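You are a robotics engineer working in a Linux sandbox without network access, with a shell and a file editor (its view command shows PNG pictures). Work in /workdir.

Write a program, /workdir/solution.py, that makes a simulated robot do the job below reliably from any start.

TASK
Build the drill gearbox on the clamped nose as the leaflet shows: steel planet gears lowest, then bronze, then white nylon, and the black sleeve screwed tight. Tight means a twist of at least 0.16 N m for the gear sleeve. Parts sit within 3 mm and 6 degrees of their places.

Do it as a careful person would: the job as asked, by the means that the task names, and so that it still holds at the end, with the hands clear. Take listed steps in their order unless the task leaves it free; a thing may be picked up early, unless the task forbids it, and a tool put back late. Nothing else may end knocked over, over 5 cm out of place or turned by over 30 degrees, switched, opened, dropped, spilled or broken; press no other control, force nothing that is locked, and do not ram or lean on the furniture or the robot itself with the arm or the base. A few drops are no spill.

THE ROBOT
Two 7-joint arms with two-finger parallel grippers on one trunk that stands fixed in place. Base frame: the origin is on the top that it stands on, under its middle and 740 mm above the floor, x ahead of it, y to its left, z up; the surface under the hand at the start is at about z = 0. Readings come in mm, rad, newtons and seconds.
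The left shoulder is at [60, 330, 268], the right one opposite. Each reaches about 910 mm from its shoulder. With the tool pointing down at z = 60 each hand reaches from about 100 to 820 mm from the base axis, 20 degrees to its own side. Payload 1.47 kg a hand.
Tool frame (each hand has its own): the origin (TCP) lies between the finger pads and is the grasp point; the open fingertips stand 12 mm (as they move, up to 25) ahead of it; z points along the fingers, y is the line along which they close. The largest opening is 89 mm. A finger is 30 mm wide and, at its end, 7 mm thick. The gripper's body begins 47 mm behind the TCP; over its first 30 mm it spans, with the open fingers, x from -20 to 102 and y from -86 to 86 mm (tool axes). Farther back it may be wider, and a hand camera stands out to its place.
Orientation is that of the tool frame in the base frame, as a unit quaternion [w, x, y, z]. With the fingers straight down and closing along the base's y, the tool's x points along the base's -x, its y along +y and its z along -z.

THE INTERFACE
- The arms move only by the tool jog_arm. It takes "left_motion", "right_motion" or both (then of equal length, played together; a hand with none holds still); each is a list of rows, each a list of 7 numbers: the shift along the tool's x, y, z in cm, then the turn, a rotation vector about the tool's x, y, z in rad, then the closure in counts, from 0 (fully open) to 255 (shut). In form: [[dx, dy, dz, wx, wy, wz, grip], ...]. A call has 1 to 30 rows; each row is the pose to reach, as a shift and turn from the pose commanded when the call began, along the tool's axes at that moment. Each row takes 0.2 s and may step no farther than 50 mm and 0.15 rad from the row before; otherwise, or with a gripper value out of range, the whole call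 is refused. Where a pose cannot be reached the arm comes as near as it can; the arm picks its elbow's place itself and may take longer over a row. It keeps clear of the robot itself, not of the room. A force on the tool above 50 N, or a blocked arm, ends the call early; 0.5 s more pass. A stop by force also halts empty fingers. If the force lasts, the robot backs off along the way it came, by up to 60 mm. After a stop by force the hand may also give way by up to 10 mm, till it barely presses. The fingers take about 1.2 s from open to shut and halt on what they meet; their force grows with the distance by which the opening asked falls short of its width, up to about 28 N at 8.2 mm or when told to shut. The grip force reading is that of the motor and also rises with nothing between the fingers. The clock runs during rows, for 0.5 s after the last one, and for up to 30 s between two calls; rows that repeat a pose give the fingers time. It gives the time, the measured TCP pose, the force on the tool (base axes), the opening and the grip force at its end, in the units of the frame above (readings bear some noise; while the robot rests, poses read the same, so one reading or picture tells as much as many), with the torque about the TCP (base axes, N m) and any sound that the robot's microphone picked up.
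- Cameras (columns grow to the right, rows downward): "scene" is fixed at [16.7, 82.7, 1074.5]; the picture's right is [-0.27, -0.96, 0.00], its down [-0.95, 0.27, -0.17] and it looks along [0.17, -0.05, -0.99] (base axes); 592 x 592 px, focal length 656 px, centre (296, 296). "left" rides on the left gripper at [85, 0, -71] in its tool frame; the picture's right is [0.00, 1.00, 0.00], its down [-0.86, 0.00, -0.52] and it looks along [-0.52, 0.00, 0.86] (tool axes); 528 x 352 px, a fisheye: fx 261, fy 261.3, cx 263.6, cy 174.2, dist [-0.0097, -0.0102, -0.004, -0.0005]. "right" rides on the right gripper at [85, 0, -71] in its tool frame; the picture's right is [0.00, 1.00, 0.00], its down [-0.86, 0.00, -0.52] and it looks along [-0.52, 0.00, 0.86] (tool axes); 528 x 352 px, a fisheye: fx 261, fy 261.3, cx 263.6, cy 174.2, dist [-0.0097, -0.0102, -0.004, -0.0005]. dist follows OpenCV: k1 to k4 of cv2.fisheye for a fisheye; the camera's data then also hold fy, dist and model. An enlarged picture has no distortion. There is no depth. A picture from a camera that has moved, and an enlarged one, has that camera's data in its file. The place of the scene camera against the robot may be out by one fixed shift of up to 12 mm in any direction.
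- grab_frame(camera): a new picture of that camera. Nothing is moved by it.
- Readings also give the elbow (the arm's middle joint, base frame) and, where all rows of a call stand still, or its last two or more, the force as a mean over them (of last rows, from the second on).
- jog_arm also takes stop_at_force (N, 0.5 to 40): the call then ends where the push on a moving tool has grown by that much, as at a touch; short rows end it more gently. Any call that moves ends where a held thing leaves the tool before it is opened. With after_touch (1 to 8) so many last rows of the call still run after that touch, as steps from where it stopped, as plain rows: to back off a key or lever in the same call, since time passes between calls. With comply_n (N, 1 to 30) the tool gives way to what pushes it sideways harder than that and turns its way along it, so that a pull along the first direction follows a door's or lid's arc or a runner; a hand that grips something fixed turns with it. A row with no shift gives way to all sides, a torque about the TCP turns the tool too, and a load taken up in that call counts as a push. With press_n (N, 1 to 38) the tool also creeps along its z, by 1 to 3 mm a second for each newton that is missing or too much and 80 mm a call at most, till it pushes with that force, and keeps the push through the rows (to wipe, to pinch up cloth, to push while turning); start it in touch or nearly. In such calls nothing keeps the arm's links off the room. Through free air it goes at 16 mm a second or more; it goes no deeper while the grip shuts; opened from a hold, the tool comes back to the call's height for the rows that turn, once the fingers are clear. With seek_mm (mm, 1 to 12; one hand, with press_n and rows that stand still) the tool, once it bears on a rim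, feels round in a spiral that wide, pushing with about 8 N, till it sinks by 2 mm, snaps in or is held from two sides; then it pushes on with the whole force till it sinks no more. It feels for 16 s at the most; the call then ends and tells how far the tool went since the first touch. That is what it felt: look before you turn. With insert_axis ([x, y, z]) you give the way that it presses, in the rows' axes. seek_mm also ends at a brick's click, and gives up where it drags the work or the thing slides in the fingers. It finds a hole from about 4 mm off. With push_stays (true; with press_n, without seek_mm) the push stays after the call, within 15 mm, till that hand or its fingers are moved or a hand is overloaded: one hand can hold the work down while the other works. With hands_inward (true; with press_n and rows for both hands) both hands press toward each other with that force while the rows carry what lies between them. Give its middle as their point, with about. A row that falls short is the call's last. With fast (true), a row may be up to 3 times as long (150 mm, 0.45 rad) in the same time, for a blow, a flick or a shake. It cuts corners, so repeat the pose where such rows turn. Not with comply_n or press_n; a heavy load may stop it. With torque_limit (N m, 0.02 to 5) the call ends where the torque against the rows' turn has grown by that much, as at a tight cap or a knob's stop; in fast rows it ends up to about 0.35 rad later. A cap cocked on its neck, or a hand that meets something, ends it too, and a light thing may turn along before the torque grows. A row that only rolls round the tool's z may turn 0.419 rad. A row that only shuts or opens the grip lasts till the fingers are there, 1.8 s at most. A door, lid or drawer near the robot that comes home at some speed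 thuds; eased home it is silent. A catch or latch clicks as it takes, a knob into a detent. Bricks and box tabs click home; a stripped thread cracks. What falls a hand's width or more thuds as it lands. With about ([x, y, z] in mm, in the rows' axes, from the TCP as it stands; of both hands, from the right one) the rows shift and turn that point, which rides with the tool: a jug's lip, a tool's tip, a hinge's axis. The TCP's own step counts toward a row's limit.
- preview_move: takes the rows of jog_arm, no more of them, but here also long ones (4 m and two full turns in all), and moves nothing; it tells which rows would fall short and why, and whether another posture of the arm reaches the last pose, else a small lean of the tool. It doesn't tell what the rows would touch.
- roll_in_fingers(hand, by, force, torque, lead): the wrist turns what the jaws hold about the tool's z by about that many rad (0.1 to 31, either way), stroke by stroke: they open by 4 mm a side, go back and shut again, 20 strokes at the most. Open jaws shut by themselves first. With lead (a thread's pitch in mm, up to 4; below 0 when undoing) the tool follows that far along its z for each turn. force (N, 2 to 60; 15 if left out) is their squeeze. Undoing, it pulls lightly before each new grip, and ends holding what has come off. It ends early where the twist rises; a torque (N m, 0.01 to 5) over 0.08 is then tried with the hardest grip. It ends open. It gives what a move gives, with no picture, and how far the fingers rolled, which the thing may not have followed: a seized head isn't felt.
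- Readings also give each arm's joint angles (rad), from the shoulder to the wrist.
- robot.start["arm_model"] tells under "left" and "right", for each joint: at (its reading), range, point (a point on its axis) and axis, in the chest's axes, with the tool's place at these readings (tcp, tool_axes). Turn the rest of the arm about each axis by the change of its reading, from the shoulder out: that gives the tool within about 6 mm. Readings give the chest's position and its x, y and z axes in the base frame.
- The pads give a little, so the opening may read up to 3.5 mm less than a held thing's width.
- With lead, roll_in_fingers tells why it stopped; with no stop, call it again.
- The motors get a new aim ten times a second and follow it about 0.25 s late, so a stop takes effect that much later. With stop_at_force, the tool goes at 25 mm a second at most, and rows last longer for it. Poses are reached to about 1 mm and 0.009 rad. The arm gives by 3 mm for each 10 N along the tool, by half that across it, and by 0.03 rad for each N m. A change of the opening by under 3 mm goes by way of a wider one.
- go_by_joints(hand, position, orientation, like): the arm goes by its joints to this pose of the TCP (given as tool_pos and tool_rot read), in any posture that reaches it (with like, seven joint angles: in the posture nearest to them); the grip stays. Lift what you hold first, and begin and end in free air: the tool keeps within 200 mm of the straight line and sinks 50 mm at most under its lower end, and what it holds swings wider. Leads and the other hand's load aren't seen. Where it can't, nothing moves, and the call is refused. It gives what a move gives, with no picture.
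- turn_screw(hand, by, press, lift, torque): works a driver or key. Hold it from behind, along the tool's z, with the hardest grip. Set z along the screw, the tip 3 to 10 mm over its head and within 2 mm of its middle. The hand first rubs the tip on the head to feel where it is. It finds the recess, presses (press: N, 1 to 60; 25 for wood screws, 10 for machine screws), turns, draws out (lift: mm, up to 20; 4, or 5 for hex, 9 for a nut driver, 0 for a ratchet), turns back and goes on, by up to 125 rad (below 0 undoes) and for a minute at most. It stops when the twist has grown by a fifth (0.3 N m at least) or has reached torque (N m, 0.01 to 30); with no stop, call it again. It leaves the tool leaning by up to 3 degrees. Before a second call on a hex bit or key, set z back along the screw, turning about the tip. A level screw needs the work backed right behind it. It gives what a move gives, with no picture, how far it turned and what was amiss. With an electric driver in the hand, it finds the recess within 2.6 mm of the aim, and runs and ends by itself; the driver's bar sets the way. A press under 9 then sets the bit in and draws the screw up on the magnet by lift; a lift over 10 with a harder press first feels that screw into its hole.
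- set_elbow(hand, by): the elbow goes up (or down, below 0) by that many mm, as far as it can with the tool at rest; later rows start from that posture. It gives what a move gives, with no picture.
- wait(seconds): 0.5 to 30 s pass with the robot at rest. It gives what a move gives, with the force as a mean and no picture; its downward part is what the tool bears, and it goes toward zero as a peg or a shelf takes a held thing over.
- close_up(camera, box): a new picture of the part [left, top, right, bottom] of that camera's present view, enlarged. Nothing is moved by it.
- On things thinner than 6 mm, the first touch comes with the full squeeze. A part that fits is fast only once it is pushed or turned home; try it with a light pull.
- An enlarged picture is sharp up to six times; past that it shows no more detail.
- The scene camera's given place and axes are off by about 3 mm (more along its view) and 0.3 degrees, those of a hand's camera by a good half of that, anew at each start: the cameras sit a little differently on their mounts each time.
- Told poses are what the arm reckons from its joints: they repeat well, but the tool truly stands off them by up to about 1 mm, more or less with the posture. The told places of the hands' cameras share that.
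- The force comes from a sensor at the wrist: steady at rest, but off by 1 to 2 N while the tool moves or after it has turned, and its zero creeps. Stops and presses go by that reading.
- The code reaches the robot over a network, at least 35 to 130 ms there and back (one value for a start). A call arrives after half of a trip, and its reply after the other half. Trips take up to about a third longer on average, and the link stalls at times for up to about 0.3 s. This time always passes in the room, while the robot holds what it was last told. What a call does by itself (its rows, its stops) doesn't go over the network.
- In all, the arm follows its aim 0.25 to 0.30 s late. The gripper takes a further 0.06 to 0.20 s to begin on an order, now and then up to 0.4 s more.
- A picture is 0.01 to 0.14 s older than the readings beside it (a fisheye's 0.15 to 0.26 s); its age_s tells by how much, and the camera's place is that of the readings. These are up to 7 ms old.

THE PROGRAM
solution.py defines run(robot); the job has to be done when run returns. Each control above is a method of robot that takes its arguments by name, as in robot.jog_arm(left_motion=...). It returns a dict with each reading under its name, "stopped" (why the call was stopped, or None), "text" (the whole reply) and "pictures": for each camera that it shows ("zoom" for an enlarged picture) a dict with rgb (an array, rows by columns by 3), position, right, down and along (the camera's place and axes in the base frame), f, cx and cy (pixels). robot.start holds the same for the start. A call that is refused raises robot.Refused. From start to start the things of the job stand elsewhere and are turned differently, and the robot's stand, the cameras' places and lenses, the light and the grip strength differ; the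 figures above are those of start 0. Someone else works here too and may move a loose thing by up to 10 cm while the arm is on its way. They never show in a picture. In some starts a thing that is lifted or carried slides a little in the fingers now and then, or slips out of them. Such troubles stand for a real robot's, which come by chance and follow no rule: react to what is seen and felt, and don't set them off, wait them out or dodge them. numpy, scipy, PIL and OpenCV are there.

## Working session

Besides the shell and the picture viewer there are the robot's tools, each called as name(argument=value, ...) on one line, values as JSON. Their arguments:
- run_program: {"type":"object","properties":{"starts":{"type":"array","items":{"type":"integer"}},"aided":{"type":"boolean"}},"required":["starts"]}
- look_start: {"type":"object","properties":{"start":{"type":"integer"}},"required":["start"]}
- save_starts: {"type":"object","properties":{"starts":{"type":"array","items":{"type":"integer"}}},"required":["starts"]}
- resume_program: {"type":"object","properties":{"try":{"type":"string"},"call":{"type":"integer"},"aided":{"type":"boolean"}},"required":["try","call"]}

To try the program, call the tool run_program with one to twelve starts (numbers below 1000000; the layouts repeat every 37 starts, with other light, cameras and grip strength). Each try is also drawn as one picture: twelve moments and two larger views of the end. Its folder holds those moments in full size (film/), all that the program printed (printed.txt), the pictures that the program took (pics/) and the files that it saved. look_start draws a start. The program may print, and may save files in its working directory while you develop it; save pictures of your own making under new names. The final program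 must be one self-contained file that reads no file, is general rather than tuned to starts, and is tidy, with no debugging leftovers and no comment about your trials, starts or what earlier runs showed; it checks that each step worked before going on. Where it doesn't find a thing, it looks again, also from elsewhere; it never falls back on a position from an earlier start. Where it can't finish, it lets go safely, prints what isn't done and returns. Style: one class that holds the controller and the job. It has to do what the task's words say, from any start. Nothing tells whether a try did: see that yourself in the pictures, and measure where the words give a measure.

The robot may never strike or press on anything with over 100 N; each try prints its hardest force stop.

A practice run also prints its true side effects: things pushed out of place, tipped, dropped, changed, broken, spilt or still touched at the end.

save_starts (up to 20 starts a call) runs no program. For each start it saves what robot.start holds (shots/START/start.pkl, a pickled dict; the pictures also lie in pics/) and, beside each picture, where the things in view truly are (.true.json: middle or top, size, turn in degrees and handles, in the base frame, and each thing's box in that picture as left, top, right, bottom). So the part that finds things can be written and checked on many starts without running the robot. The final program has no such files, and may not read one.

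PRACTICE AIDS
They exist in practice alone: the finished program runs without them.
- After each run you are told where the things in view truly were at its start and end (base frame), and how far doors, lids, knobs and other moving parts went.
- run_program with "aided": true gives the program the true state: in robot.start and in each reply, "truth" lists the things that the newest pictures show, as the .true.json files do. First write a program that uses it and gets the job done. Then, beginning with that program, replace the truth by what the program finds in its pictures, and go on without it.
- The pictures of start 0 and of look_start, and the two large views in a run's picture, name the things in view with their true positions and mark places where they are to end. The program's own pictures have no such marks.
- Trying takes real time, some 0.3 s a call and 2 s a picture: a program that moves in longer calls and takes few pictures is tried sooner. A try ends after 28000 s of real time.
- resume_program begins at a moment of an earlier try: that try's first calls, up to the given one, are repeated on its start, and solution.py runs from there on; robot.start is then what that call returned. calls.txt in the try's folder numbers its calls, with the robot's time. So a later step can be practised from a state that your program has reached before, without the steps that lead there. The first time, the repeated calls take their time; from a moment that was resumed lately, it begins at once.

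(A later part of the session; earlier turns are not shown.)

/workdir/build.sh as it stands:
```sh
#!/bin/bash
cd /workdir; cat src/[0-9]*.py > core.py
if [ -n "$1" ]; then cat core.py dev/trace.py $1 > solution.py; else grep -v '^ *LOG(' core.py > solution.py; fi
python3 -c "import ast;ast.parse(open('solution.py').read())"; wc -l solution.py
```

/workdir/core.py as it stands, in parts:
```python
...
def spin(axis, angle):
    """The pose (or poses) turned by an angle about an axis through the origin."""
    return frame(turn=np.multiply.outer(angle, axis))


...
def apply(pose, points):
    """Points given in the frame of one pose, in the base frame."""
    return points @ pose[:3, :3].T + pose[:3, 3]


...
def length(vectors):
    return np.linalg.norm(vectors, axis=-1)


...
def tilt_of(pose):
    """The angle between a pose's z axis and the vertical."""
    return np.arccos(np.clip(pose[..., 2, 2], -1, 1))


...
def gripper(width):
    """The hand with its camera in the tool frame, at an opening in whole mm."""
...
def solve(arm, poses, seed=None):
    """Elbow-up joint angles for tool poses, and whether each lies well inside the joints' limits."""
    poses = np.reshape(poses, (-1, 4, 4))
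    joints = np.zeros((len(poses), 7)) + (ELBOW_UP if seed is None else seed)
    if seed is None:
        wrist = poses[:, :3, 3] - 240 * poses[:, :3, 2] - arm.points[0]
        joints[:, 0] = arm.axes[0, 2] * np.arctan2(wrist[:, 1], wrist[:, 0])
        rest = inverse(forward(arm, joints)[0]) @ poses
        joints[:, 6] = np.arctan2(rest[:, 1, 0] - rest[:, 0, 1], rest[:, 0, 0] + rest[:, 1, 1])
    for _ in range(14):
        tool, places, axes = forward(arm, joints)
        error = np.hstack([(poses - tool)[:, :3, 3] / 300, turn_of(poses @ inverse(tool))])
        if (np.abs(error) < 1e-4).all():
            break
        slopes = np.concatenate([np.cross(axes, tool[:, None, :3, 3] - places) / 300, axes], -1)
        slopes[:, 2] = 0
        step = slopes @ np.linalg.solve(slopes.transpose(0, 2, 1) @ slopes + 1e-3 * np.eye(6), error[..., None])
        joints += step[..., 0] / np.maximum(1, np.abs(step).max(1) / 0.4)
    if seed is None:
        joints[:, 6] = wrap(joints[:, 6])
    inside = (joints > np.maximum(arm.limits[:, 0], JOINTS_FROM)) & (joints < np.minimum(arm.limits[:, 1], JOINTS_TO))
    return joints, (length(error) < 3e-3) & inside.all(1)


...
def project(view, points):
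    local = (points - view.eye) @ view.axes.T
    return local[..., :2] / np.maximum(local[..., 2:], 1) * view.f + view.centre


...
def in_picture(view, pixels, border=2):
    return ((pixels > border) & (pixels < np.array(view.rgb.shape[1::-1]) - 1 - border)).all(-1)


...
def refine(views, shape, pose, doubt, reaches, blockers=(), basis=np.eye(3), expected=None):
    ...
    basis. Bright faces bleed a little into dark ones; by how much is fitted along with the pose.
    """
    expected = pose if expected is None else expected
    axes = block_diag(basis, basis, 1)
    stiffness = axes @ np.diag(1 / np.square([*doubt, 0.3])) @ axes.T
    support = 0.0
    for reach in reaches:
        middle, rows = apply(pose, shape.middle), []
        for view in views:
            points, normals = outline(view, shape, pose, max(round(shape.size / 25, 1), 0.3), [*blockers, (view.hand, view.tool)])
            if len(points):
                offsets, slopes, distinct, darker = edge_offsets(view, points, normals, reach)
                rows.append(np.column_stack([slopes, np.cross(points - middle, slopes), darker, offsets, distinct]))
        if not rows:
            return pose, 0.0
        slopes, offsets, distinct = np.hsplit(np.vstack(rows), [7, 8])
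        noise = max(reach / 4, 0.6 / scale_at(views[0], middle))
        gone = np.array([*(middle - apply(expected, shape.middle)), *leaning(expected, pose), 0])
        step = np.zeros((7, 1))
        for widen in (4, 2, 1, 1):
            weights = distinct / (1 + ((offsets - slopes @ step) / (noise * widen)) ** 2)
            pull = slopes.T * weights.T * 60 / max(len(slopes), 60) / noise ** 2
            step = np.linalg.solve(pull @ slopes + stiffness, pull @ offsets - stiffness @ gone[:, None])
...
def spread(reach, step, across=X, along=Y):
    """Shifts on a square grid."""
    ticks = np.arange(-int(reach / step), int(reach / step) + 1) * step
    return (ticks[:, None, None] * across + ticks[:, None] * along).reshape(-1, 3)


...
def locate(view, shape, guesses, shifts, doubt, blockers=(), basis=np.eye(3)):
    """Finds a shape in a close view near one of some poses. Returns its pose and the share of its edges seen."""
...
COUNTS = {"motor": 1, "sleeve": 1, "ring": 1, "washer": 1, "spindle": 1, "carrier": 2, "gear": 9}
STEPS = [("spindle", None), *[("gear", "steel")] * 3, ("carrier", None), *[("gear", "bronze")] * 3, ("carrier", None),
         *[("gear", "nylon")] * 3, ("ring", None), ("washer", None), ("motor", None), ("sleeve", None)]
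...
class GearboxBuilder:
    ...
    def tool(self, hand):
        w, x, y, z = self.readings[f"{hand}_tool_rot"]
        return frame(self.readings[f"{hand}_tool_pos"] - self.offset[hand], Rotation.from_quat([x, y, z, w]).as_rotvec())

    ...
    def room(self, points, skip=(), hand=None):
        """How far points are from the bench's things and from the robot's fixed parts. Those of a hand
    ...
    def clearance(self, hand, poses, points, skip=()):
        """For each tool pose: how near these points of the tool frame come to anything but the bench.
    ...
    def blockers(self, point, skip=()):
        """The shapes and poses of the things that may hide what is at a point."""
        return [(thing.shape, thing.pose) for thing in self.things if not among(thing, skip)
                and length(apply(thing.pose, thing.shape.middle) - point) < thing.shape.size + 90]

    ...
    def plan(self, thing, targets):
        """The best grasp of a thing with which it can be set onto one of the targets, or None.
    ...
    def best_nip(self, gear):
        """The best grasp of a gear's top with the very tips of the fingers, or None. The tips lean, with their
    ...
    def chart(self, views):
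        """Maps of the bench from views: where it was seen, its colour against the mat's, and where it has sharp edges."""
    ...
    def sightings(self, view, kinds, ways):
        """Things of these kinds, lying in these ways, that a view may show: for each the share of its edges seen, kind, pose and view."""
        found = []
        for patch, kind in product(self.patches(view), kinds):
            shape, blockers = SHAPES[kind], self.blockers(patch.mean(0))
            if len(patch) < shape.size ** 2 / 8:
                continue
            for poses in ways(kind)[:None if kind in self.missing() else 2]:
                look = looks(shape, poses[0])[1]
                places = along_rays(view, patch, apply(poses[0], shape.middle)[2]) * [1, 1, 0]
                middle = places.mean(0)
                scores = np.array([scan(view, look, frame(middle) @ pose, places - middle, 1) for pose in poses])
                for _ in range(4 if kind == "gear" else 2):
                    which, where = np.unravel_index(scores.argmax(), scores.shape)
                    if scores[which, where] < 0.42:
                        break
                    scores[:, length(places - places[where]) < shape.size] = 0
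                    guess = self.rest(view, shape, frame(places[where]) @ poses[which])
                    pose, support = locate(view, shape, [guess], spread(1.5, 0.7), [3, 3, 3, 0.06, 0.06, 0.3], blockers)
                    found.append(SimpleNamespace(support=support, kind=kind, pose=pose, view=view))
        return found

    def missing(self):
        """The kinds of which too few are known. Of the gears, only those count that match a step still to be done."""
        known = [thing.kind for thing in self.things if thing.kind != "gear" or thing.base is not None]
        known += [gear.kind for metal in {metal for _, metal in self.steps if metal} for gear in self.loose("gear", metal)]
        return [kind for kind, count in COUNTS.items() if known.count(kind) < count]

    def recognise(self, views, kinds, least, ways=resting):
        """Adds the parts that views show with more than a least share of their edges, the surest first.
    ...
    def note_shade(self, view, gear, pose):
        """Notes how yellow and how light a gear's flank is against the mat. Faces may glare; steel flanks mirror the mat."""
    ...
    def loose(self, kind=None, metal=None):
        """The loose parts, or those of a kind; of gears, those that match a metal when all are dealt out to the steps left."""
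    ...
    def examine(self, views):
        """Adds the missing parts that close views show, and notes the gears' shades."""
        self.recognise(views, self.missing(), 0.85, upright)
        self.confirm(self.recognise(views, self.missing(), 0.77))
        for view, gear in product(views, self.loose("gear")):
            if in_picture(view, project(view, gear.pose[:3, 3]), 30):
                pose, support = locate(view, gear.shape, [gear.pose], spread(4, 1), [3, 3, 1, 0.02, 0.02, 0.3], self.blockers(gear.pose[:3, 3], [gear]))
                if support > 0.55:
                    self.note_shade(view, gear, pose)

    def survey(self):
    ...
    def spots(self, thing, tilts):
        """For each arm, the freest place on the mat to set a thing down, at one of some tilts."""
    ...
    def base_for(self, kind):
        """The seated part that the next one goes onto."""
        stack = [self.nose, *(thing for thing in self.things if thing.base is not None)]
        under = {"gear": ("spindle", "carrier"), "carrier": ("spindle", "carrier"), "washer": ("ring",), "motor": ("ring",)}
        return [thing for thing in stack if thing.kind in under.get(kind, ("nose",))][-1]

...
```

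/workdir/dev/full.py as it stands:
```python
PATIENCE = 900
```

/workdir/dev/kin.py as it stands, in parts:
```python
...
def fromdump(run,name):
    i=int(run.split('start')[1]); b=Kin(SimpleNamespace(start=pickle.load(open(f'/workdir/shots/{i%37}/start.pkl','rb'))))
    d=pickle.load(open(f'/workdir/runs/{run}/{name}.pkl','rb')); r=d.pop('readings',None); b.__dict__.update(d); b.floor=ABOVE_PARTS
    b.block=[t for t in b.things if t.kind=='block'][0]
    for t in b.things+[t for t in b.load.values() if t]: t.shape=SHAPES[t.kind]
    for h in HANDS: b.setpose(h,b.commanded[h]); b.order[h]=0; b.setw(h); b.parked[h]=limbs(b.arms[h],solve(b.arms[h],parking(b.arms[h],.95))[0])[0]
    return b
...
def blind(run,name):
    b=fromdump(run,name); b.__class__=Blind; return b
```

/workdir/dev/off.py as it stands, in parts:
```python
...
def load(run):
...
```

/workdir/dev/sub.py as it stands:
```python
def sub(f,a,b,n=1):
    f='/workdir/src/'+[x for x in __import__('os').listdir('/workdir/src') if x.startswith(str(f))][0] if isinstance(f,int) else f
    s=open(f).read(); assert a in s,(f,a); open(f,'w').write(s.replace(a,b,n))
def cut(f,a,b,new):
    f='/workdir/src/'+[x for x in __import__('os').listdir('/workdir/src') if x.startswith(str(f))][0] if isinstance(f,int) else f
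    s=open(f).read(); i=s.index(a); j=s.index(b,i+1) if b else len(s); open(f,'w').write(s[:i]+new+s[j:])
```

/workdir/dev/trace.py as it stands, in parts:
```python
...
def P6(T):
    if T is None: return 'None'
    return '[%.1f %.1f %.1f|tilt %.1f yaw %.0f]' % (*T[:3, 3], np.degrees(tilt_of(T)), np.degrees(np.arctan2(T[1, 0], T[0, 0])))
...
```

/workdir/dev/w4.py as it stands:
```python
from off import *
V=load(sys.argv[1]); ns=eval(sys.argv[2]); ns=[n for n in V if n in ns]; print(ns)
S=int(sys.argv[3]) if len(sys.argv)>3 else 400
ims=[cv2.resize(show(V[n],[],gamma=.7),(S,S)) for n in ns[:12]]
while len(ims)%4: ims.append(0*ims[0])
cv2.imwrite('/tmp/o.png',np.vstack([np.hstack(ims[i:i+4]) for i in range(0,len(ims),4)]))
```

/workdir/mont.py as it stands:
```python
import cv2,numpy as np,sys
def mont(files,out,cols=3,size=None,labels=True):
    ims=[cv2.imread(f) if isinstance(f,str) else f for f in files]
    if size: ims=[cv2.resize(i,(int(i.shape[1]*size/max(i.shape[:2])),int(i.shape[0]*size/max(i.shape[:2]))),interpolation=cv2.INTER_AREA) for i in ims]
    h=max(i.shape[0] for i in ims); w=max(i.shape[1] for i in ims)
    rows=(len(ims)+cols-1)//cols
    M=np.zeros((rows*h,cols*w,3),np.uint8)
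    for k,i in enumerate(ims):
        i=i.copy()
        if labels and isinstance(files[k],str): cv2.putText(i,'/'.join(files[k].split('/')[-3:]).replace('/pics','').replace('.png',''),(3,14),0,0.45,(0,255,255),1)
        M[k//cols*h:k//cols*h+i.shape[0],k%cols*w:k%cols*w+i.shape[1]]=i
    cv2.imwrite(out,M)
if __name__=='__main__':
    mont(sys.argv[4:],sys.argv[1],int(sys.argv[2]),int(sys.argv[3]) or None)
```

```bash
cd /workdir && cat > dev/z4.py <<'E'
from kin import *
b=blind('070_start113','s14')
print(b.sides,[(t.kind,P6(t.pose)) for t in b.things if t.base is None])
m=b.loose('motor')[0]
seats=b.seats('motor',b.base_for('motor'))
import core
tg=b.try_grasp
def spy(hand,thing,tool,joints,width):
    r=tg(hand,thing,tool,joints,width)
    pts=apply(tool,gripper(round(width+5)).coarse); g=b.room(pts,[thing],hand)
    print(hand,P6(tool@spin(X,np.pi)),'ax',tool[:3,0].round(2),'z',tool[:3,2].round(2),'gap %.1f'%g.min(),pts[g.argmin()].round(),r and r.cost); return r
b.try_grasp=spy
print(b.plan(m,b.spots(m,(tilt_of(m.pose),))))
E
./py z4.py | head -80; ./py w4.py 070_start113 "[394,401,408,59]" 400
```

```text
[np.float64(-593.3492667320023), np.float64(339.54518870361005)] [('leaflet', '[444.00 -220.00 0.00|tilt 35.0 yaw 7.2]'), ('tray', '[248.00 -496.00 0.00|tilt 0.0 yaw 0.2]'), ('nose', '[219.41 -119.61 0.00|tilt 0.0 yaw 0.0]'), ('clamp', '[219.68 -119.90 0.00|tilt 0.0 yaw 0.0]'), ('block', '[264.53 -275.00 0.02|tilt 0.0 yaw -5.8]'), ('sleeve', '[282.41 32.03 0.19|tilt 0.4 yaw -0.4]'), ('motor', '[145.02 -403.35 25.55|tilt 95.4 yaw 72.9]')]
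right [135.46 -460.03 31.67|tilt 35.4 yaw -99.6] ax [-0.14 -0.8  -0.58] z [ 0.1   0.57 -0.81] gap -9.7 [ 168. -465.   17.] None
right [135.97 -457.01 33.29|tilt 20.4 yaw -99.6] ax [-0.16 -0.92 -0.35] z [ 0.06  0.34 -0.94] gap -8.6 [ 167. -466.   19.] None
right [135.04 -462.55 31.20|tilt 20.4 yaw -99.6] ax [-0.16 -0.92 -0.35] z [ 0.06  0.34 -0.94] gap -8.8 [ 167. -455.   10.] None
right [136.27 -455.21 35.14|tilt 35.4 yaw -99.6] ax [-0.14 -0.8  -0.58] z [ 0.1   0.57 -0.81] gap -9.6 [ 167. -466.   17.] None
right [136.61 -453.20 36.59|tilt 35.4 yaw -99.6] ax [-0.14 -0.8  -0.58] z [ 0.1   0.57 -0.81] gap -9.7 [ 168. -464.   18.] None
right [134.65 -464.86 30.33|tilt 20.4 yaw -99.6] ax [-0.16 -0.92 -0.35] z [ 0.06  0.34 -0.94] gap -8.4 [ 166. -458.   10.] None
left [137.66 -446.98 32.92|tilt 24.6 yaw -99.6] ax [-0.15 -0.9   0.42] z [-0.07 -0.41 -0.91] gap -26.3 [ 102. -355.  126.] None
right [137.02 -450.79 38.33|tilt 35.4 yaw -99.6] ax [-0.14 -0.8  -0.58] z [ 0.1   0.57 -0.81] gap -9.0 [ 167. -454.   10.] None
left [136.75 -452.36 35.42|tilt 24.6 yaw -99.6] ax [-0.15 -0.9   0.42] z [-0.07 -0.41 -0.91] gap -23.8 [ 101. -361.  129.] None
left [136.38 -454.60 36.46|tilt 24.6 yaw -99.6] ax [-0.15 -0.9   0.42] z [-0.07 -0.41 -0.91] gap -22.7 [ 101. -363.  130.] None
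left [138.57 -441.60 30.43|tilt 24.6 yaw -99.6] ax [-0.15 -0.9   0.42] z [-0.07 -0.41 -0.91] gap -28.7 [ 103. -350.  124.] None
left [135.92 -457.29 37.71|tilt 24.6 yaw -99.6] ax [-0.15 -0.9   0.42] z [-0.07 -0.41 -0.91] gap -21.2 [ 101. -366.  131.] None
right [134.18 -467.64 29.28|tilt 20.4 yaw -99.6] ax [-0.16 -0.92 -0.35] z [ 0.06  0.34 -0.94] gap -9.2 [ 167. -451.   12.] None
left [138.95 -439.36 29.39|tilt 24.6 yaw -99.6] ax [-0.15 -0.9   0.42] z [-0.07 -0.41 -0.91] gap -29.8 [ 104. -348.  123.] None
left [137.66 -446.98 32.92|tilt 24.6 yaw 80.4] ax [ 0.15  0.9  -0.42] z [-0.07 -0.41 -0.91] gap -26.3 [ 102. -355.  126.] None
right [141.81 -447.01 36.77|tilt 25.3 yaw -103.7] ax [-0.22 -0.91 -0.34] z [-0.19  0.38 -0.9 ] gap -11.0 [ 169. -454.   15.] None
left [136.75 -452.36 35.42|tilt 24.6 yaw 80.4] ax [ 0.15  0.9  -0.42] z [-0.07 -0.41 -0.91] gap -23.8 [ 101. -361.  129.] None
right [141.14 -449.75 35.75|tilt 25.3 yaw -103.7] ax [-0.22 -0.91 -0.34] z [-0.19  0.38 -0.9 ] gap -10.4 [ 168. -457.   14.] None
left [138.57 -441.60 30.43|tilt 24.6 yaw 80.4] ax [ 0.15  0.9  -0.42] z [-0.07 -0.41 -0.91] gap -28.7 [ 103. -350.  124.] None
right [141.44 -451.48 37.75|tilt 38.2 yaw -108.6] ax [-0.26 -0.78 -0.56] z [-0.13  0.61 -0.79] gap -11.1 [ 169. -455.   16.] None
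left [136.38 -454.60 36.46|tilt 24.6 yaw 80.4] ax [ 0.15  0.9  -0.42] z [-0.07 -0.41 -0.91] gap -22.7 [ 101. -363.  130.] None
right [132.62 -450.00 37.75|tilt 38.2 yaw -90.6] ax [-0.01 -0.83 -0.56] z [ 0.32  0.53 -0.79] gap -9.7 [ 168. -455.   18.] None
right [140.65 -453.83 36.06|tilt 38.2 yaw -108.6] ax [-0.26 -0.78 -0.56] z [-0.13  0.61 -0.79] gap -10.3 [ 168. -458.   14.] None
right [132.60 -452.48 36.06|tilt 38.2 yaw -90.6] ax [-0.01 -0.83 -0.56] z [ 0.32  0.53 -0.79] gap -10.6 [ 168. -458.   17.] None
left [135.92 -457.29 37.71|tilt 24.6 yaw 80.4] ax [ 0.15  0.9  -0.42] z [-0.07 -0.41 -0.91] gap -21.2 [ 101. -366.  131.] None
left [131.53 -456.49 37.12|tilt 28.4 yaw -107.7] ax [-0.28 -0.87  0.4 ] z [ 0.15 -0.45 -0.88] gap -48.0 [  65. -333.  221.] None
right [141.81 -447.01 36.77|tilt 25.3 yaw 76.3] ax [0.22 0.91 0.34] z [-0.19  0.38 -0.9 ] gap -10.6 [ 169. -452.   16.] None
left [138.95 -439.36 29.39|tilt 24.6 yaw 80.4] ax [ 0.15  0.9  -0.42] z [-0.07 -0.41 -0.91] gap -29.8 [ 104. -348.  123.] None
left [132.36 -453.87 35.92|tilt 28.4 yaw -107.7] ax [-0.28 -0.87  0.4 ] z [ 0.15 -0.45 -0.88] gap -47.9 [  66. -330.  220.] None
right [141.14 -449.75 35.75|tilt 25.3 yaw 76.3] ax [0.22 0.91 0.34] z [-0.19  0.38 -0.9 ] gap -11.0 [ 169. -455.   15.] None
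left [140.34 -457.98 37.12|tilt 28.4 yaw -91.5] ax [-0.02 -0.92  0.4 ] z [-0.29 -0.38 -0.88] gap -10.5 [ 168. -453.   12.] None
left [140.41 -455.23 35.92|tilt 28.4 yaw -91.5] ax [-0.02 -0.92  0.4 ] z [-0.29 -0.38 -0.88] gap -10.4 [ 168. -459.   15.] None
right [141.44 -451.48 37.75|tilt 38.2 yaw 71.4] ax [0.26 0.78 0.56] z [-0.13  0.61 -0.79] gap -11.0 [ 170. -453.   17.] None
right [140.65 -453.83 36.06|tilt 38.2 yaw 71.4] ax [0.26 0.78 0.56] z [-0.13  0.61 -0.79] gap -11.0 [ 169. -455.   15.] None
left [141.16 -453.52 37.81|tilt 41.7 yaw -86.2] ax [ 0.05 -0.79  0.61] z [-0.29 -0.6  -0.75] gap -13.6 [ 126. -345.  117.] None
left [141.16 -453.52 37.81|tilt 41.7 yaw 93.8] ax [-0.05  0.79 -0.61] z [-0.29 -0.6  -0.75] gap -13.6 [ 126. -345.  117.] None
left [141.00 -451.15 35.97|tilt 41.7 yaw -86.2] ax [ 0.05 -0.79  0.61] z [-0.29 -0.6  -0.75] gap -14.6 [ 124. -347.  119.] None
left [141.00 -451.15 35.97|tilt 41.7 yaw 93.8] ax [-0.05  0.79 -0.61] z [-0.29 -0.6  -0.75] gap -14.6 [ 124. -347.  119.] None
right [139.88 -457.82 35.33|tilt 52.2 yaw 64.5] ax [0.29 0.6  0.75] z [-0.05  0.79 -0.61] gap -11.6 [ 170. -472.   15.] None
right [140.74 -456.02 37.57|tilt 52.2 yaw 64.5] ax [0.29 0.6  0.75] z [-0.05  0.79 -0.61] gap -10.7 [ 170. -470.   17.] None
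left [140.34 -457.98 37.12|tilt 28.4 yaw 88.5] ax [ 0.02  0.92 -0.4 ] z [-0.29 -0.38 -0.88] gap -10.5 [ 168. -453.   12.] None
left [140.41 -455.23 35.92|tilt 28.4 yaw 88.5] ax [ 0.02  0.92 -0.4 ] z [-0.29 -0.38 -0.88] gap -10.4 [ 168. -457.   14.] None
left [141.31 -447.16 34.99|tilt 55.8 yaw -78.3] ax [ 0.13 -0.61  0.79] z [-0.26 -0.78 -0.56] gap -25.6 [ 114. -342.   80.] None
left [141.68 -448.98 37.34|tilt 55.8 yaw -78.3] ax [ 0.13 -0.61  0.79] z [-0.26 -0.78 -0.56] gap -24.6 [ 114. -344.   82.] None
None
[59, 394, 401, 408]
```

View /tmp/o.png

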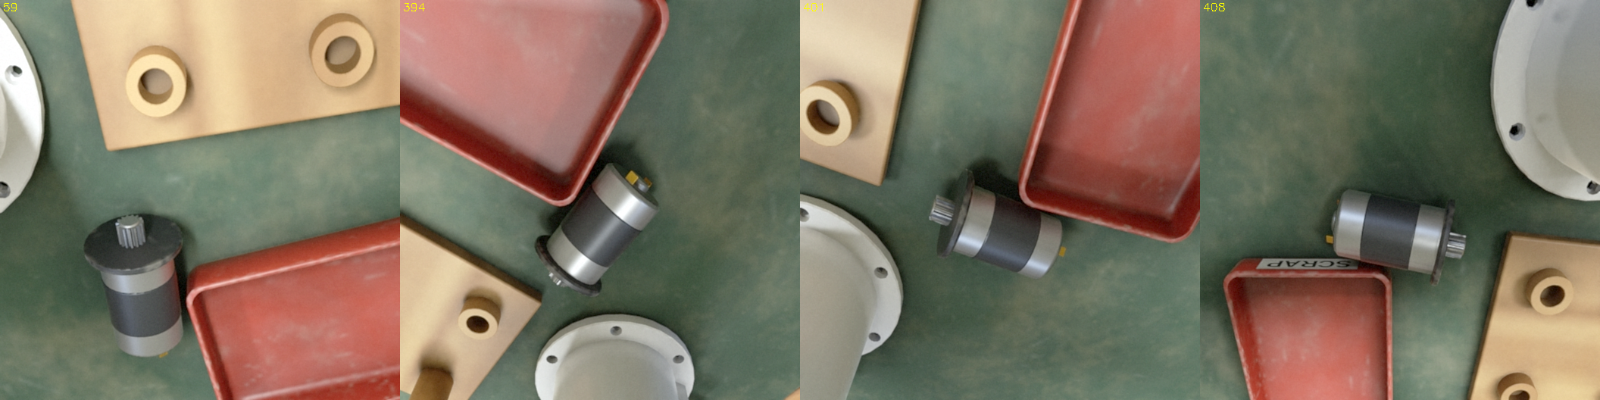

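```bash
cd /workdir && cat > dev/z5.py <<'E'
from off import *
import json
for i in list(range(37)):
    d=pickle.load(open(f'/workdir/shots/{i}/start.pkl','rb'))
    T={}
    for f in glob.glob(f'/workdir/shots/{i}/pics/*.true.json'):
        j=json.load(open(f)); j=j if isinstance(j,list) else j.get('things',j)
        for t in j: T[(t['name'],tuple(t.get('middle',t.get('top'))))]=t
    if i==0: print(list(T.values())[0], {k[0] for k in T})
    w=[k[1] for k in T if 'washer' in k[0]]
    out=[]
    ny=None
    if w: ny=min([-220,-120,-70,-20,30,80,130,180],key=lambda y:abs(y-160-w[0][1]))
    for (n,p) in T:
        if not any(s in n for s in ('gear','carrier','spindle','motor')): continue
        p=np.array(p); g=[]
        if ny is not None:
            e=np.maximum(np.abs(p[:2]-[246,ny-376])-[90,55],0); 
            if length(e)<50: g.append('tray %.0f'%length(e))
        if length(p[:2])<95: g.append('trunk %.0f'%(length(p[:2])-50))
        for s in (-1,1):
            if length(p[:2]-[60,330*s])<115: g.append('foot %.0f'%(length(p[:2]-[60,330*s])-63.5))
        if p[0]>430: g.append('far')
        if g and g!=['far']: out.append((n,p.tolist(),g))
    print(i,ny,out)
E
./py z5.py; cat > dev/z6.py <<'E'
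from kin import *
import resource
def rss(): return resource.getrusage(resource.RUSAGE_SELF).ru_maxrss//1024
print('start',rss())
b=fromdump('070_start114','s00'); V=load('070_start112'); print('views',rss(),len(V), list(V.values())[0].rgb.shape)
b.things=[t for t in b.things if t.kind not in COUNTS]
views=[v for v in V.values() if v.n<42]; closer=[v for v in V.values() if 58<v.n<90]
b.chart(views); print('chart',rss())
[b.sightings(v,['nose'],upright) for v in views]; print('nose',rss())
core.LOG=lambda *a:0
b.recognise(closer,b.missing(),.85,upright); print('upright',rss())
b.recognise(closer,['carrier','motor'],.77); print('rest',rss(), sum(f.nbytes for v in V.values() for f in v.fields.values())//2**20)
b.steps=list(STEPS); t=time.time(); b.things=[t for t in b.things if t.kind!='carrier']; b.recognise(closer[:3],['carrier'],1,propped); print('propped',rss())
m=b.loose('gear')[0]; b.best_nip(m); print('nip',rss())
E
./py z6.py
```

```text
Traceback (most recent call last):
  File "/workdir/dev/z5.py", line 8, in <module>
    for t in j: T[(t['name'],tuple(t.get('middle',t.get('top'))))]=t
                             ~~~~~^^^^^^^^^^^^^^^^^^^^^^^^^^^^^^
TypeError: 'NoneType' object is not iterable
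bash: 23234 Killed                     ./py z6.py
```

```bash
cd /workdir && sed -i "s/for t in j: T\[.*/for t in j:\n            if t.get('middle'): T[(t['name'],tuple(t['middle']))]=t/" dev/z5.py && ./py z5.py | cut -c1-250; (ulimit -v 3000000; ./py -u z6.py 2>&1 | tail -20)
```

```text
upright 501
rest 509 292
propped 511
Traceback (most recent call last):
  File "/workdir/dev/z6.py", line 14, in <module>
    m=b.loose('gear')[0]; b.best_nip(m); print('nip',rss())
                          ~~~~~~~~~~^^^
  File "/workdir/core.py", line 1209, in best_nip
    order = order[self.clearance(hand, tools[order], points, [gear]) > 0.8]
                  ~~~~~~~~~~~~~~^^^^^^^^^^^^^^^^^^^^^^^^^^^^^^^^^^^^
  File "/workdir/core.py", line 842, in clearance
    return np.minimum(self.room(points, skip, hand), np.maximum(within, points[..., 2] - ABOVE_ALL)).min(1)
                      ~~~~~~~~~^^^^^^^^^^^^^^^^^^^^
  File "/workdir/core.py", line 812, in room
    gap[near] = np.minimum(gap[near], distance(shape, pose, flat[near]) - margin)
                                      ~~~~~~~~^^^^^^^^^^^^^^^^^^^^^^^^^
  File "/workdir/core.py", line 175, in distance
    beyond = np.abs(local) - rows[:, 3:6]
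             ~~~~~~~~~~~~~~^~~~~~~~~~~~~~
numpy._core._exceptions._ArrayMemoryError: Unable to allocate 577. MiB for an array with shape (3601883, 7, 3) and data type float64Traceback (most recent call last):
  File "/workdir/dev/z5.py", line 10, in <module>
    if i==0: print(list(T.values())[0], {k[0] for k in T})
                   ~~~~~~~~~~~~~~~~^^^
IndexError: list index out of range
```

```bash
cd /workdir && cat > dev/ed.py <<'E'
from sub import *
sub(6,'''        poses = np.reshape(poses, (-1, 4, 4))
        points = points @''','''        poses = np.reshape(poses, (-1, 4, 4))
        if len(poses) > 1 and len(poses) * len(points) > 50000:
            return np.concatenate([self.clearance(hand, half, points, skip) for half in np.array_split(poses, 2)])
        points = points @''')
sub(8,'''                    found.append(SimpleNamespace(support=support, kind=kind, pose=pose, view=view))
        return found
''','''                    found.append(SimpleNamespace(support=support, kind=kind, pose=pose, view=view))
        view.fields.clear()
        return found
''')
sub(8,'''        for view, gear in product(views, self.loose("gear")):
            if in_picture(view, project(view, gear.pose[:3, 3]), 30):
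                pose, support = locate(view, gear.shape, [gear.pose], spread(4, 1), [3, 3, 1, 0.02, 0.02, 0.3], self.blockers(gear.pose[:3, 3], [gear]))
                if support > 0.55:
                    self.note_shade(view, gear, pose)
''','''        for view in views:
            for gear in (gear for gear in self.loose("gear") if in_picture(view, project(view, gear.pose[:3, 3]), 30)):
                pose, support = locate(view, gear.shape, [gear.pose], spread(4, 1), [3, 3, 1, 0.02, 0.02, 0.3], self.blockers(gear.pose[:3, 3], [gear]))
                if support > 0.55:
                    self.note_shade(view, gear, pose)
            view.fields.clear()
''')
E
./py ed.py; ./build.sh dev/full.py; sed -i 's/b.best_nip(m); print(.nip.,rss())/t=time.time(); b.best_nip(m); print("nip",rss(),time.time()-t)/' dev/z6.py; (ulimit -v 3000000; ./py -u z6.py 2>&1 | tail -20); ls shots/2/pics; head -c 600 shots/2/pics/*scene.true.json
```

```text
2148 solution.py
start 97
views 189 27 (528, 528, 3)
chart 241
nose 254
upright 254
rest 254 0
propped 254
nip 254 137.46409273147583
000_left.json
000_left.png
000_left.true.json
000_right.json
000_right.png
000_right.true.json
000_scene.json
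000_scene.png
000_scene.true.json
{"time_s": 0.0, "things": [{"name": "output spindle", "centre": [371.0, 11.0, 27.0], "size": [38.0, 38.0, 53.0], "yaw": -79.0, "tilt": 0, "foot_top_z": [0.0, 53.0], "box": [123, 332, 148, 363]}, {"name": "steel planet gear", "centre": [19.0, -222.0, 5.0], "size": [14.0, 13.0, 9.0], "yaw": 167.0, "tilt": 0, "foot_top_z": [0.0, 9.0], "box": [401, 384, 411, 396]}, {"name": "steel planet gear", "centre": [117.0, 20.0, 5.0], "size": [14.0, 13.0, 9.0], "yaw": -42.0, "tilt": 0, "foot_top_z": [0.0, 9.0], "box": [241, 448, 253, 461]}, {"name": "steel planet gear", "centre": [220.0, 2.0, 5.0], "size": [
```

```bash
cd /workdir && sed -i "s/t.get('middle')/t.get('centre')/; s/t\['middle'\]/t['centre']/" dev/z5.py && ./py z5.py | cut -c1-280
```

```text
{'name': 'output spindle', 'centre': [169.0, 143.0, 27.0], 'size': [38.0, 38.0, 53.0], 'yaw': -38.0, 'tilt': 0, 'foot_top_z': [0.0, 53.0], 'box': [40, -4, 74, 31]} {'gear sleeve', 'planet carrier', 'nylon planet gear', 'ring gear', 'drill motor', 'steel planet gear', 'output spin
0 -20 []
1 -120 []
2 -120 [('drill motor', [139.0, -440.0, 21.0], ['tray 17'])]
3 80 []
4 30 [('output spindle', [165.0, -244.0, 27.0], ['tray 47'])]
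5 -20 []
6 -20 [('ring gear', [87.0, 230.0, 22.0], ['foot 40']), ('drill motor', [232.0, -300.0, 38.0], ['tray 41'])]
7 80 []
8 -20 [('planet carrier', [339.0, -307.0, 11.0], ['tray 34'])]
9 -20 []
10 80 [('steel planet gear', [89.0, 243.0, 5.0], ['foot 28'])]
11 -120 [('planet carrier', [315.0, -408.0, 11.0], ['tray 33'])]
12 -20 []
13 -70 [('drill motor', [314.0, -377.0, 35.0], ['tray 14'])]
14 -220 [('bronze planet gear', [78.0, -255.0, 5.0], ['foot 14']), ('planet carrier', [104.0, -423.0, 11.0], ['foot 39'])]
15 180 [('planet carrier', [259.0, -98.0, 11.0], ['tray 43'])]
16 -20 [('nylon planet gear', [58.0, -46.0, 5.0], ['trunk 24'])]
17 30 [('bronze planet gear', [-46.0, 71.0, 5.0], ['trunk 35']), ('planet carrier', [159.0, -256.0, 11.0], ['tray 35'])]
18 30 []
19 80 [('nylon planet gear', [105.0, 242.0, 5.0], ['foot 35'])]
20 -70 [('bronze planet gear', [130.0, -281.0, 5.0], ['foot 22']), ('planet carrier', [349.0, -364.0, 11.0], ['tray 30'])]
21 -20 [('planet carrier', [330.0, -303.0, 11.0], ['tray 38'])]
22 -20 [('output spindle', [176.0, -304.0, 27.0], ['tray 37']), ('steel planet gear', [90.0, 13.0, 5.0], ['trunk 41']), ('steel planet gear', [70.0, -34.0, 5.0], ['trunk 28']), ('nylon planet gear', [67.0, 222.0, 5.0], ['foot 45'])]
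23 -20 [('output spindle', [126.0, -248.0, 27.0], ['foot 42']), ('bronze planet gear', [77.0, -35.0, 5.0], ['trunk 35'])]
24 30 [('planet carrier', [334.0, -251.0, 11.0], ['tray 40'])]
25 80 []
26 -20 [('steel planet gear', [79.0, 16.0, 5.0], ['trunk 31'])]
27 80 [('bronze planet gear', [146.0, 292.0, 5.0], ['foot 31'])]
28 30 [('bronze planet gear', [37.0, 65.0, 5.0], ['trunk 25'])]
29 -20 [('planet carrier', [101.0, -240.0, 11.0], ['foot 35']), ('bronze planet gear', [90.0, 222.0, 5.0], ['foot 49'])]
30 -220 [('steel planet gear', [124.0, -253.0, 5.0], ['foot 37']), ('planet carrier', [221.0, -496.0, 11.0], ['tray 45'])]
31 -20 []
32 80 []
33 80 [('output spindle', [272.0, -200.0, 27.0], ['tray 41'])]
34 -20 []
35 -20 [('nylon planet gear', [70.0, 60.0, 5.0], ['trunk 42'])]
36 -20 []
```

```bash
cd /workdir && awk '/STEP \(.gear., .bronze/{c++} c>=3{print}' runs/069_start88/log.txt | grep -E "^nip|^plan|short|reach|SETBACK|refit" | cut -c1-260 | tail -75
```

```text
refit gear [78.4 -255.9 0.0|tilt 0.1 yaw 8] -> [78.5 -255.9 0.1|tilt 0.1 yaw 8] 0.92
nip [78.5 -255.9 0.1|tilt 0.1 yaw 8] 8.5s ('left', 'cost 4.01', '[82.4 -241.3 28.7|tilt 17.2 yaw 75]', 23.0)
  #343 jog_ l n4 0.8s [82.1 -240.2 30.7|tilt 17.1 yaw 75] F [0.2, 0.0, 0.1] Tz 0.0 w 22.8 0.1 q3 0.18 q6 0.26 ["left hand out of reach, approached as far as the arm can: row 3 (row 3: the arm would meet the robot's body; short by 4.0 mm and 0.0 rad)"]
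refit gear [78.5 -255.9 0.1|tilt 0.1 yaw 8] -> [78.4 -255.4 0.0|tilt 0.2 yaw 8] 0.93
plan gear [78.4 -255.4 0.0|tilt 0.2 yaw 8] 0.5s None
plan gear [78.4 -255.4 0.0|tilt 0.2 yaw 8] 0.6s None
plan gear [78.4 -255.4 0.0|tilt 0.2 yaw 8] 0.7s None
nip [78.4 -255.4 0.0|tilt 0.2 yaw 8] 11.6s None
plan gear [78.4 -255.4 0.0|tilt 0.2 yaw 8] 0.7s None
plan gear [78.4 -255.4 0.0|tilt 0.2 yaw 8] 0.8s None
plan gear [78.4 -255.4 0.0|tilt 0.2 yaw 8] 0.5s None
nip [78.4 -255.4 0.0|tilt 0.2 yaw 8] 10.5s ('left', 'cost 3.83', '[82.3 -240.8 28.7|tilt 17.2 yaw 75]', 23.0)
refit gear [78.4 -255.4 0.0|tilt 0.2 yaw 8] -> [78.4 -255.7 0.0|tilt 0.1 yaw 8] 0.92
nip [78.4 -255.7 0.0|tilt 0.1 yaw 8] 15.1s ('left', 'cost 3.92', '[82.3 -241.1 28.7|tilt 17.2 yaw 75]', 23.0)
  #353 jog_ l n4 1.0s [82.8 -240.2 31.7|tilt 17.0 yaw 75] F [0.2, 0.0, -0.1] Tz -0.01 w 22.8 0.1 q3 0.18 q6 0.26 ["left hand out of reach, approached as far as the arm can: row 3 (row 3: the arm would meet the robot's body; short by 5.0 mm and 0.0 rad)"]
refit gear [78.4 -255.7 0.0|tilt 0.1 yaw 8] -> [78.6 -255.7 0.0|tilt 0.2 yaw 8] 0.92
plan gear [78.6 -255.7 0.0|tilt 0.2 yaw 8] 0.5s None
plan gear [78.6 -255.7 0.0|tilt 0.2 yaw 8] 0.8s None
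plan gear [78.6 -255.7 0.0|tilt 0.2 yaw 8] 1.0s None
nip [78.6 -255.7 0.0|tilt 0.2 yaw 8] 9.3s None
plan gear [78.6 -255.7 0.0|tilt 0.2 yaw 8] 0.8s None
plan gear [78.6 -255.7 0.0|tilt 0.2 yaw 8] 0.7s None
plan gear [78.6 -255.7 0.0|tilt 0.2 yaw 8] 0.9s None
nip [78.6 -255.7 0.0|tilt 0.2 yaw 8] 15.9s ('left', 'cost 3.88', '[82.5 -241.1 28.7|tilt 17.2 yaw 75]', 23.0)
refit gear [78.6 -255.7 0.0|tilt 0.2 yaw 8] -> [78.6 -256.1 0.1|tilt 0.1 yaw 8] 0.94
nip [78.6 -256.1 0.1|tilt 0.1 yaw 8] 11.8s ('left', 'cost 4.06', '[82.5 -241.4 28.7|tilt 17.2 yaw 75]', 23.0)
  #363 jog_ l n4 0.8s [82.5 -240.6 33.0|tilt 17.1 yaw 75] F [0.1, -0.3, 0.1] Tz -0.01 w 22.8 0.0 q3 0.18 q6 0.27 ["left hand out of reach, approached as far as the arm can: row 3 (row 3: the arm would meet the robot's body; short by 6.0 mm and 0.0 rad)"]
refit gear [78.6 -256.1 0.1|tilt 0.1 yaw 8] -> [78.4 -256.0 0.1|tilt 0.1 yaw 8] 0.93
plan gear [78.4 -256.0 0.1|tilt 0.1 yaw 8] 0.8s None
plan gear [78.4 -256.0 0.1|tilt 0.1 yaw 8] 0.7s None
plan gear [78.4 -256.0 0.1|tilt 0.1 yaw 8] 0.5s None
nip [78.4 -256.0 0.1|tilt 0.1 yaw 8] 10.0s None
plan gear [78.4 -256.0 0.1|tilt 0.1 yaw 8] 0.4s None
plan gear [78.4 -256.0 0.1|tilt 0.1 yaw 8] 0.4s None
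plan gear [78.4 -256.0 0.1|tilt 0.1 yaw 8] 0.4s None
nip [78.4 -256.0 0.1|tilt 0.1 yaw 8] 10.4s ('left', 'cost 4.06', '[82.3 -241.4 28.7|tilt 17.2 yaw 75]', 23.0)
refit gear [78.4 -256.0 0.1|tilt 0.1 yaw 8] -> [78.4 -255.4 0.0|tilt 0.2 yaw 8] 0.92
nip [78.4 -255.4 0.0|tilt 0.2 yaw 8] 13.6s ('left', 'cost 3.83', '[82.3 -240.8 28.7|tilt 17.2 yaw 75]', 23.0)
  #373 jog_ l n4 0.8s [82.6 -240.9 30.0|tilt 17.3 yaw 75] F [-0.2, 0.1, -0.1] Tz 0.0 w 22.8 0.1 q3 0.17 q6 0.25 ["left hand out of reach, approached as far as the arm can: row 3 (row 3: the arm would meet the robot's body; short by 3.0 mm and 0.0 rad)"]
refit gear [112.5 -235.1 0.0|tilt 0.2 yaw 8] -> [112.8 -234.5 0.1|tilt 0.0 yaw 14] 0.04
plan gear [78.4 -255.4 0.0|tilt 0.2 yaw 8] 0.5s None
plan gear [78.4 -255.4 0.0|tilt 0.2 yaw 8] 0.5s None
plan gear [78.4 -255.4 0.0|tilt 0.2 yaw 8] 0.5s None
nip [78.4 -255.4 0.0|tilt 0.2 yaw 8] 8.4s None
plan gear [78.4 -255.4 0.0|tilt 0.2 yaw 8] 0.5s None
plan gear [78.4 -255.4 0.0|tilt 0.2 yaw 8] 0.5s None
plan gear [78.4 -255.4 0.0|tilt 0.2 yaw 8] 0.5s None
nip [78.4 -255.4 0.0|tilt 0.2 yaw 8] 8.8s ('left', 'cost 3.84', '[82.3 -240.8 28.7|tilt 17.2 yaw 75]', 23.0)
refit gear [78.4 -255.4 0.0|tilt 0.2 yaw 8] -> [84.1 -255.7 0.0|tilt 0.1 yaw 26] 0.94
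nip [84.1 -255.7 0.0|tilt 0.1 yaw 26] 9.5s ('left', 'cost 3.49', '[87.9 -241.5 28.5|tilt 16.0 yaw 75]', 23.0)
  #386 jog_ l n4 0.8s [88.6 -239.9 33.7|tilt 16.0 yaw 75] F [-0.3, 0.2, 0.1] Tz 0.01 w 22.8 0.1 q3 0.20 q6 0.30 ["left hand out of reach, approached as far as the arm can: row 2 (row 2: the arm would meet the robot's body; short by 4.0 mm and 0.0 rad)"]
refit gear [84.1 -255.7 0.0|tilt 0.1 yaw 26] -> [84.0 -255.8 0.0|tilt 0.1 yaw 26] 0.93
plan gear [84.0 -255.8 0.0|tilt 0.1 yaw 26] 0.5s None
plan gear [84.0 -255.8 0.0|tilt 0.1 yaw 26] 0.5s None
plan gear [84.0 -255.8 0.0|tilt 0.1 yaw 26] 0.5s None
nip [84.0 -255.8 0.0|tilt 0.1 yaw 26] 8.8s None
plan gear [84.0 -255.8 0.0|tilt 0.1 yaw 26] 0.5s None
plan gear [84.0 -255.8 0.0|tilt 0.1 yaw 26] 0.4s None
plan gear [84.0 -255.8 0.0|tilt 0.1 yaw 26] 0.4s None
nip [84.0 -255.8 0.0|tilt 0.1 yaw 26] 12.2s ('left', 'cost 3.54', '[87.8 -241.6 28.5|tilt 16.0 yaw 75]', 23.0)
refit gear [84.0 -255.8 0.0|tilt 0.1 yaw 26] -> [83.9 -255.7 0.0|tilt 0.1 yaw 26] 0.94
nip [83.9 -255.7 0.0|tilt 0.1 yaw 26] 13.6s ('left', 'cost 3.49', '[87.7 -241.5 28.5|tilt 16.0 yaw 75]', 23.0)
  #396 jog_ l n4 0.6s [88.5 -240.2 34.1|tilt 15.9 yaw 75] F [-0.1, 0.0, -0.1] Tz 0.01 w 22.8 0.1 q3 0.19 q6 0.30 ["left hand out of reach, approached as far as the arm can: row 2 (row 2: the arm would meet the robot's body; short by 4.0 mm and 0.0 rad)"]
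refit gear [83.9 -255.7 0.0|tilt 0.1 yaw 26] -> [84.0 -255.8 0.0|tilt 0.1 yaw 26] 0.94
plan gear [84.0 -255.8 0.0|tilt 0.1 yaw 26] 0.5s None
plan gear [84.0 -255.8 0.0|tilt 0.1 yaw 26] 0.5s None
plan gear [84.0 -255.8 0.0|tilt 0.1 yaw 26] 0.5s None
nip [84.0 -255.8 0.0|tilt 0.1 yaw 26] 8.3s None
plan gear [84.0 -255.8 0.0|tilt 0.1 yaw 26] 0.4s None
plan gear [84.0 -255.8 0.0|tilt 0.1 yaw 26] 0.4s None
plan gear [84.0 -255.8 0.0|tilt 0.1 yaw 26] 0.5s None
nip [84.0 -255.8 0.0|tilt 0.1 yaw 26] 10.1s ('left', 'cost 3.51', '[87.7 -242.1 28.7|tilt 17.2 yaw 75]', 23.0)
refit gear [84.0 -255.8 0.0|tilt 0.1 yaw 26] -> [84.1 -255.8 0.0|tilt 0.1 yaw 26] 0.94
nip [84.1 -255.8 0.0|tilt 0.1 yaw 26] 9.6s ('left', 'cost 3.51', '[87.8 -242.2 28.7|tilt 17.2 yaw 75]', 23.0)
refit gear [108.3 -235.0 0.0|tilt 0.1 yaw 26] -> [107.9 -235.0 0.0|tilt 0.1 yaw 29] 0.93
```

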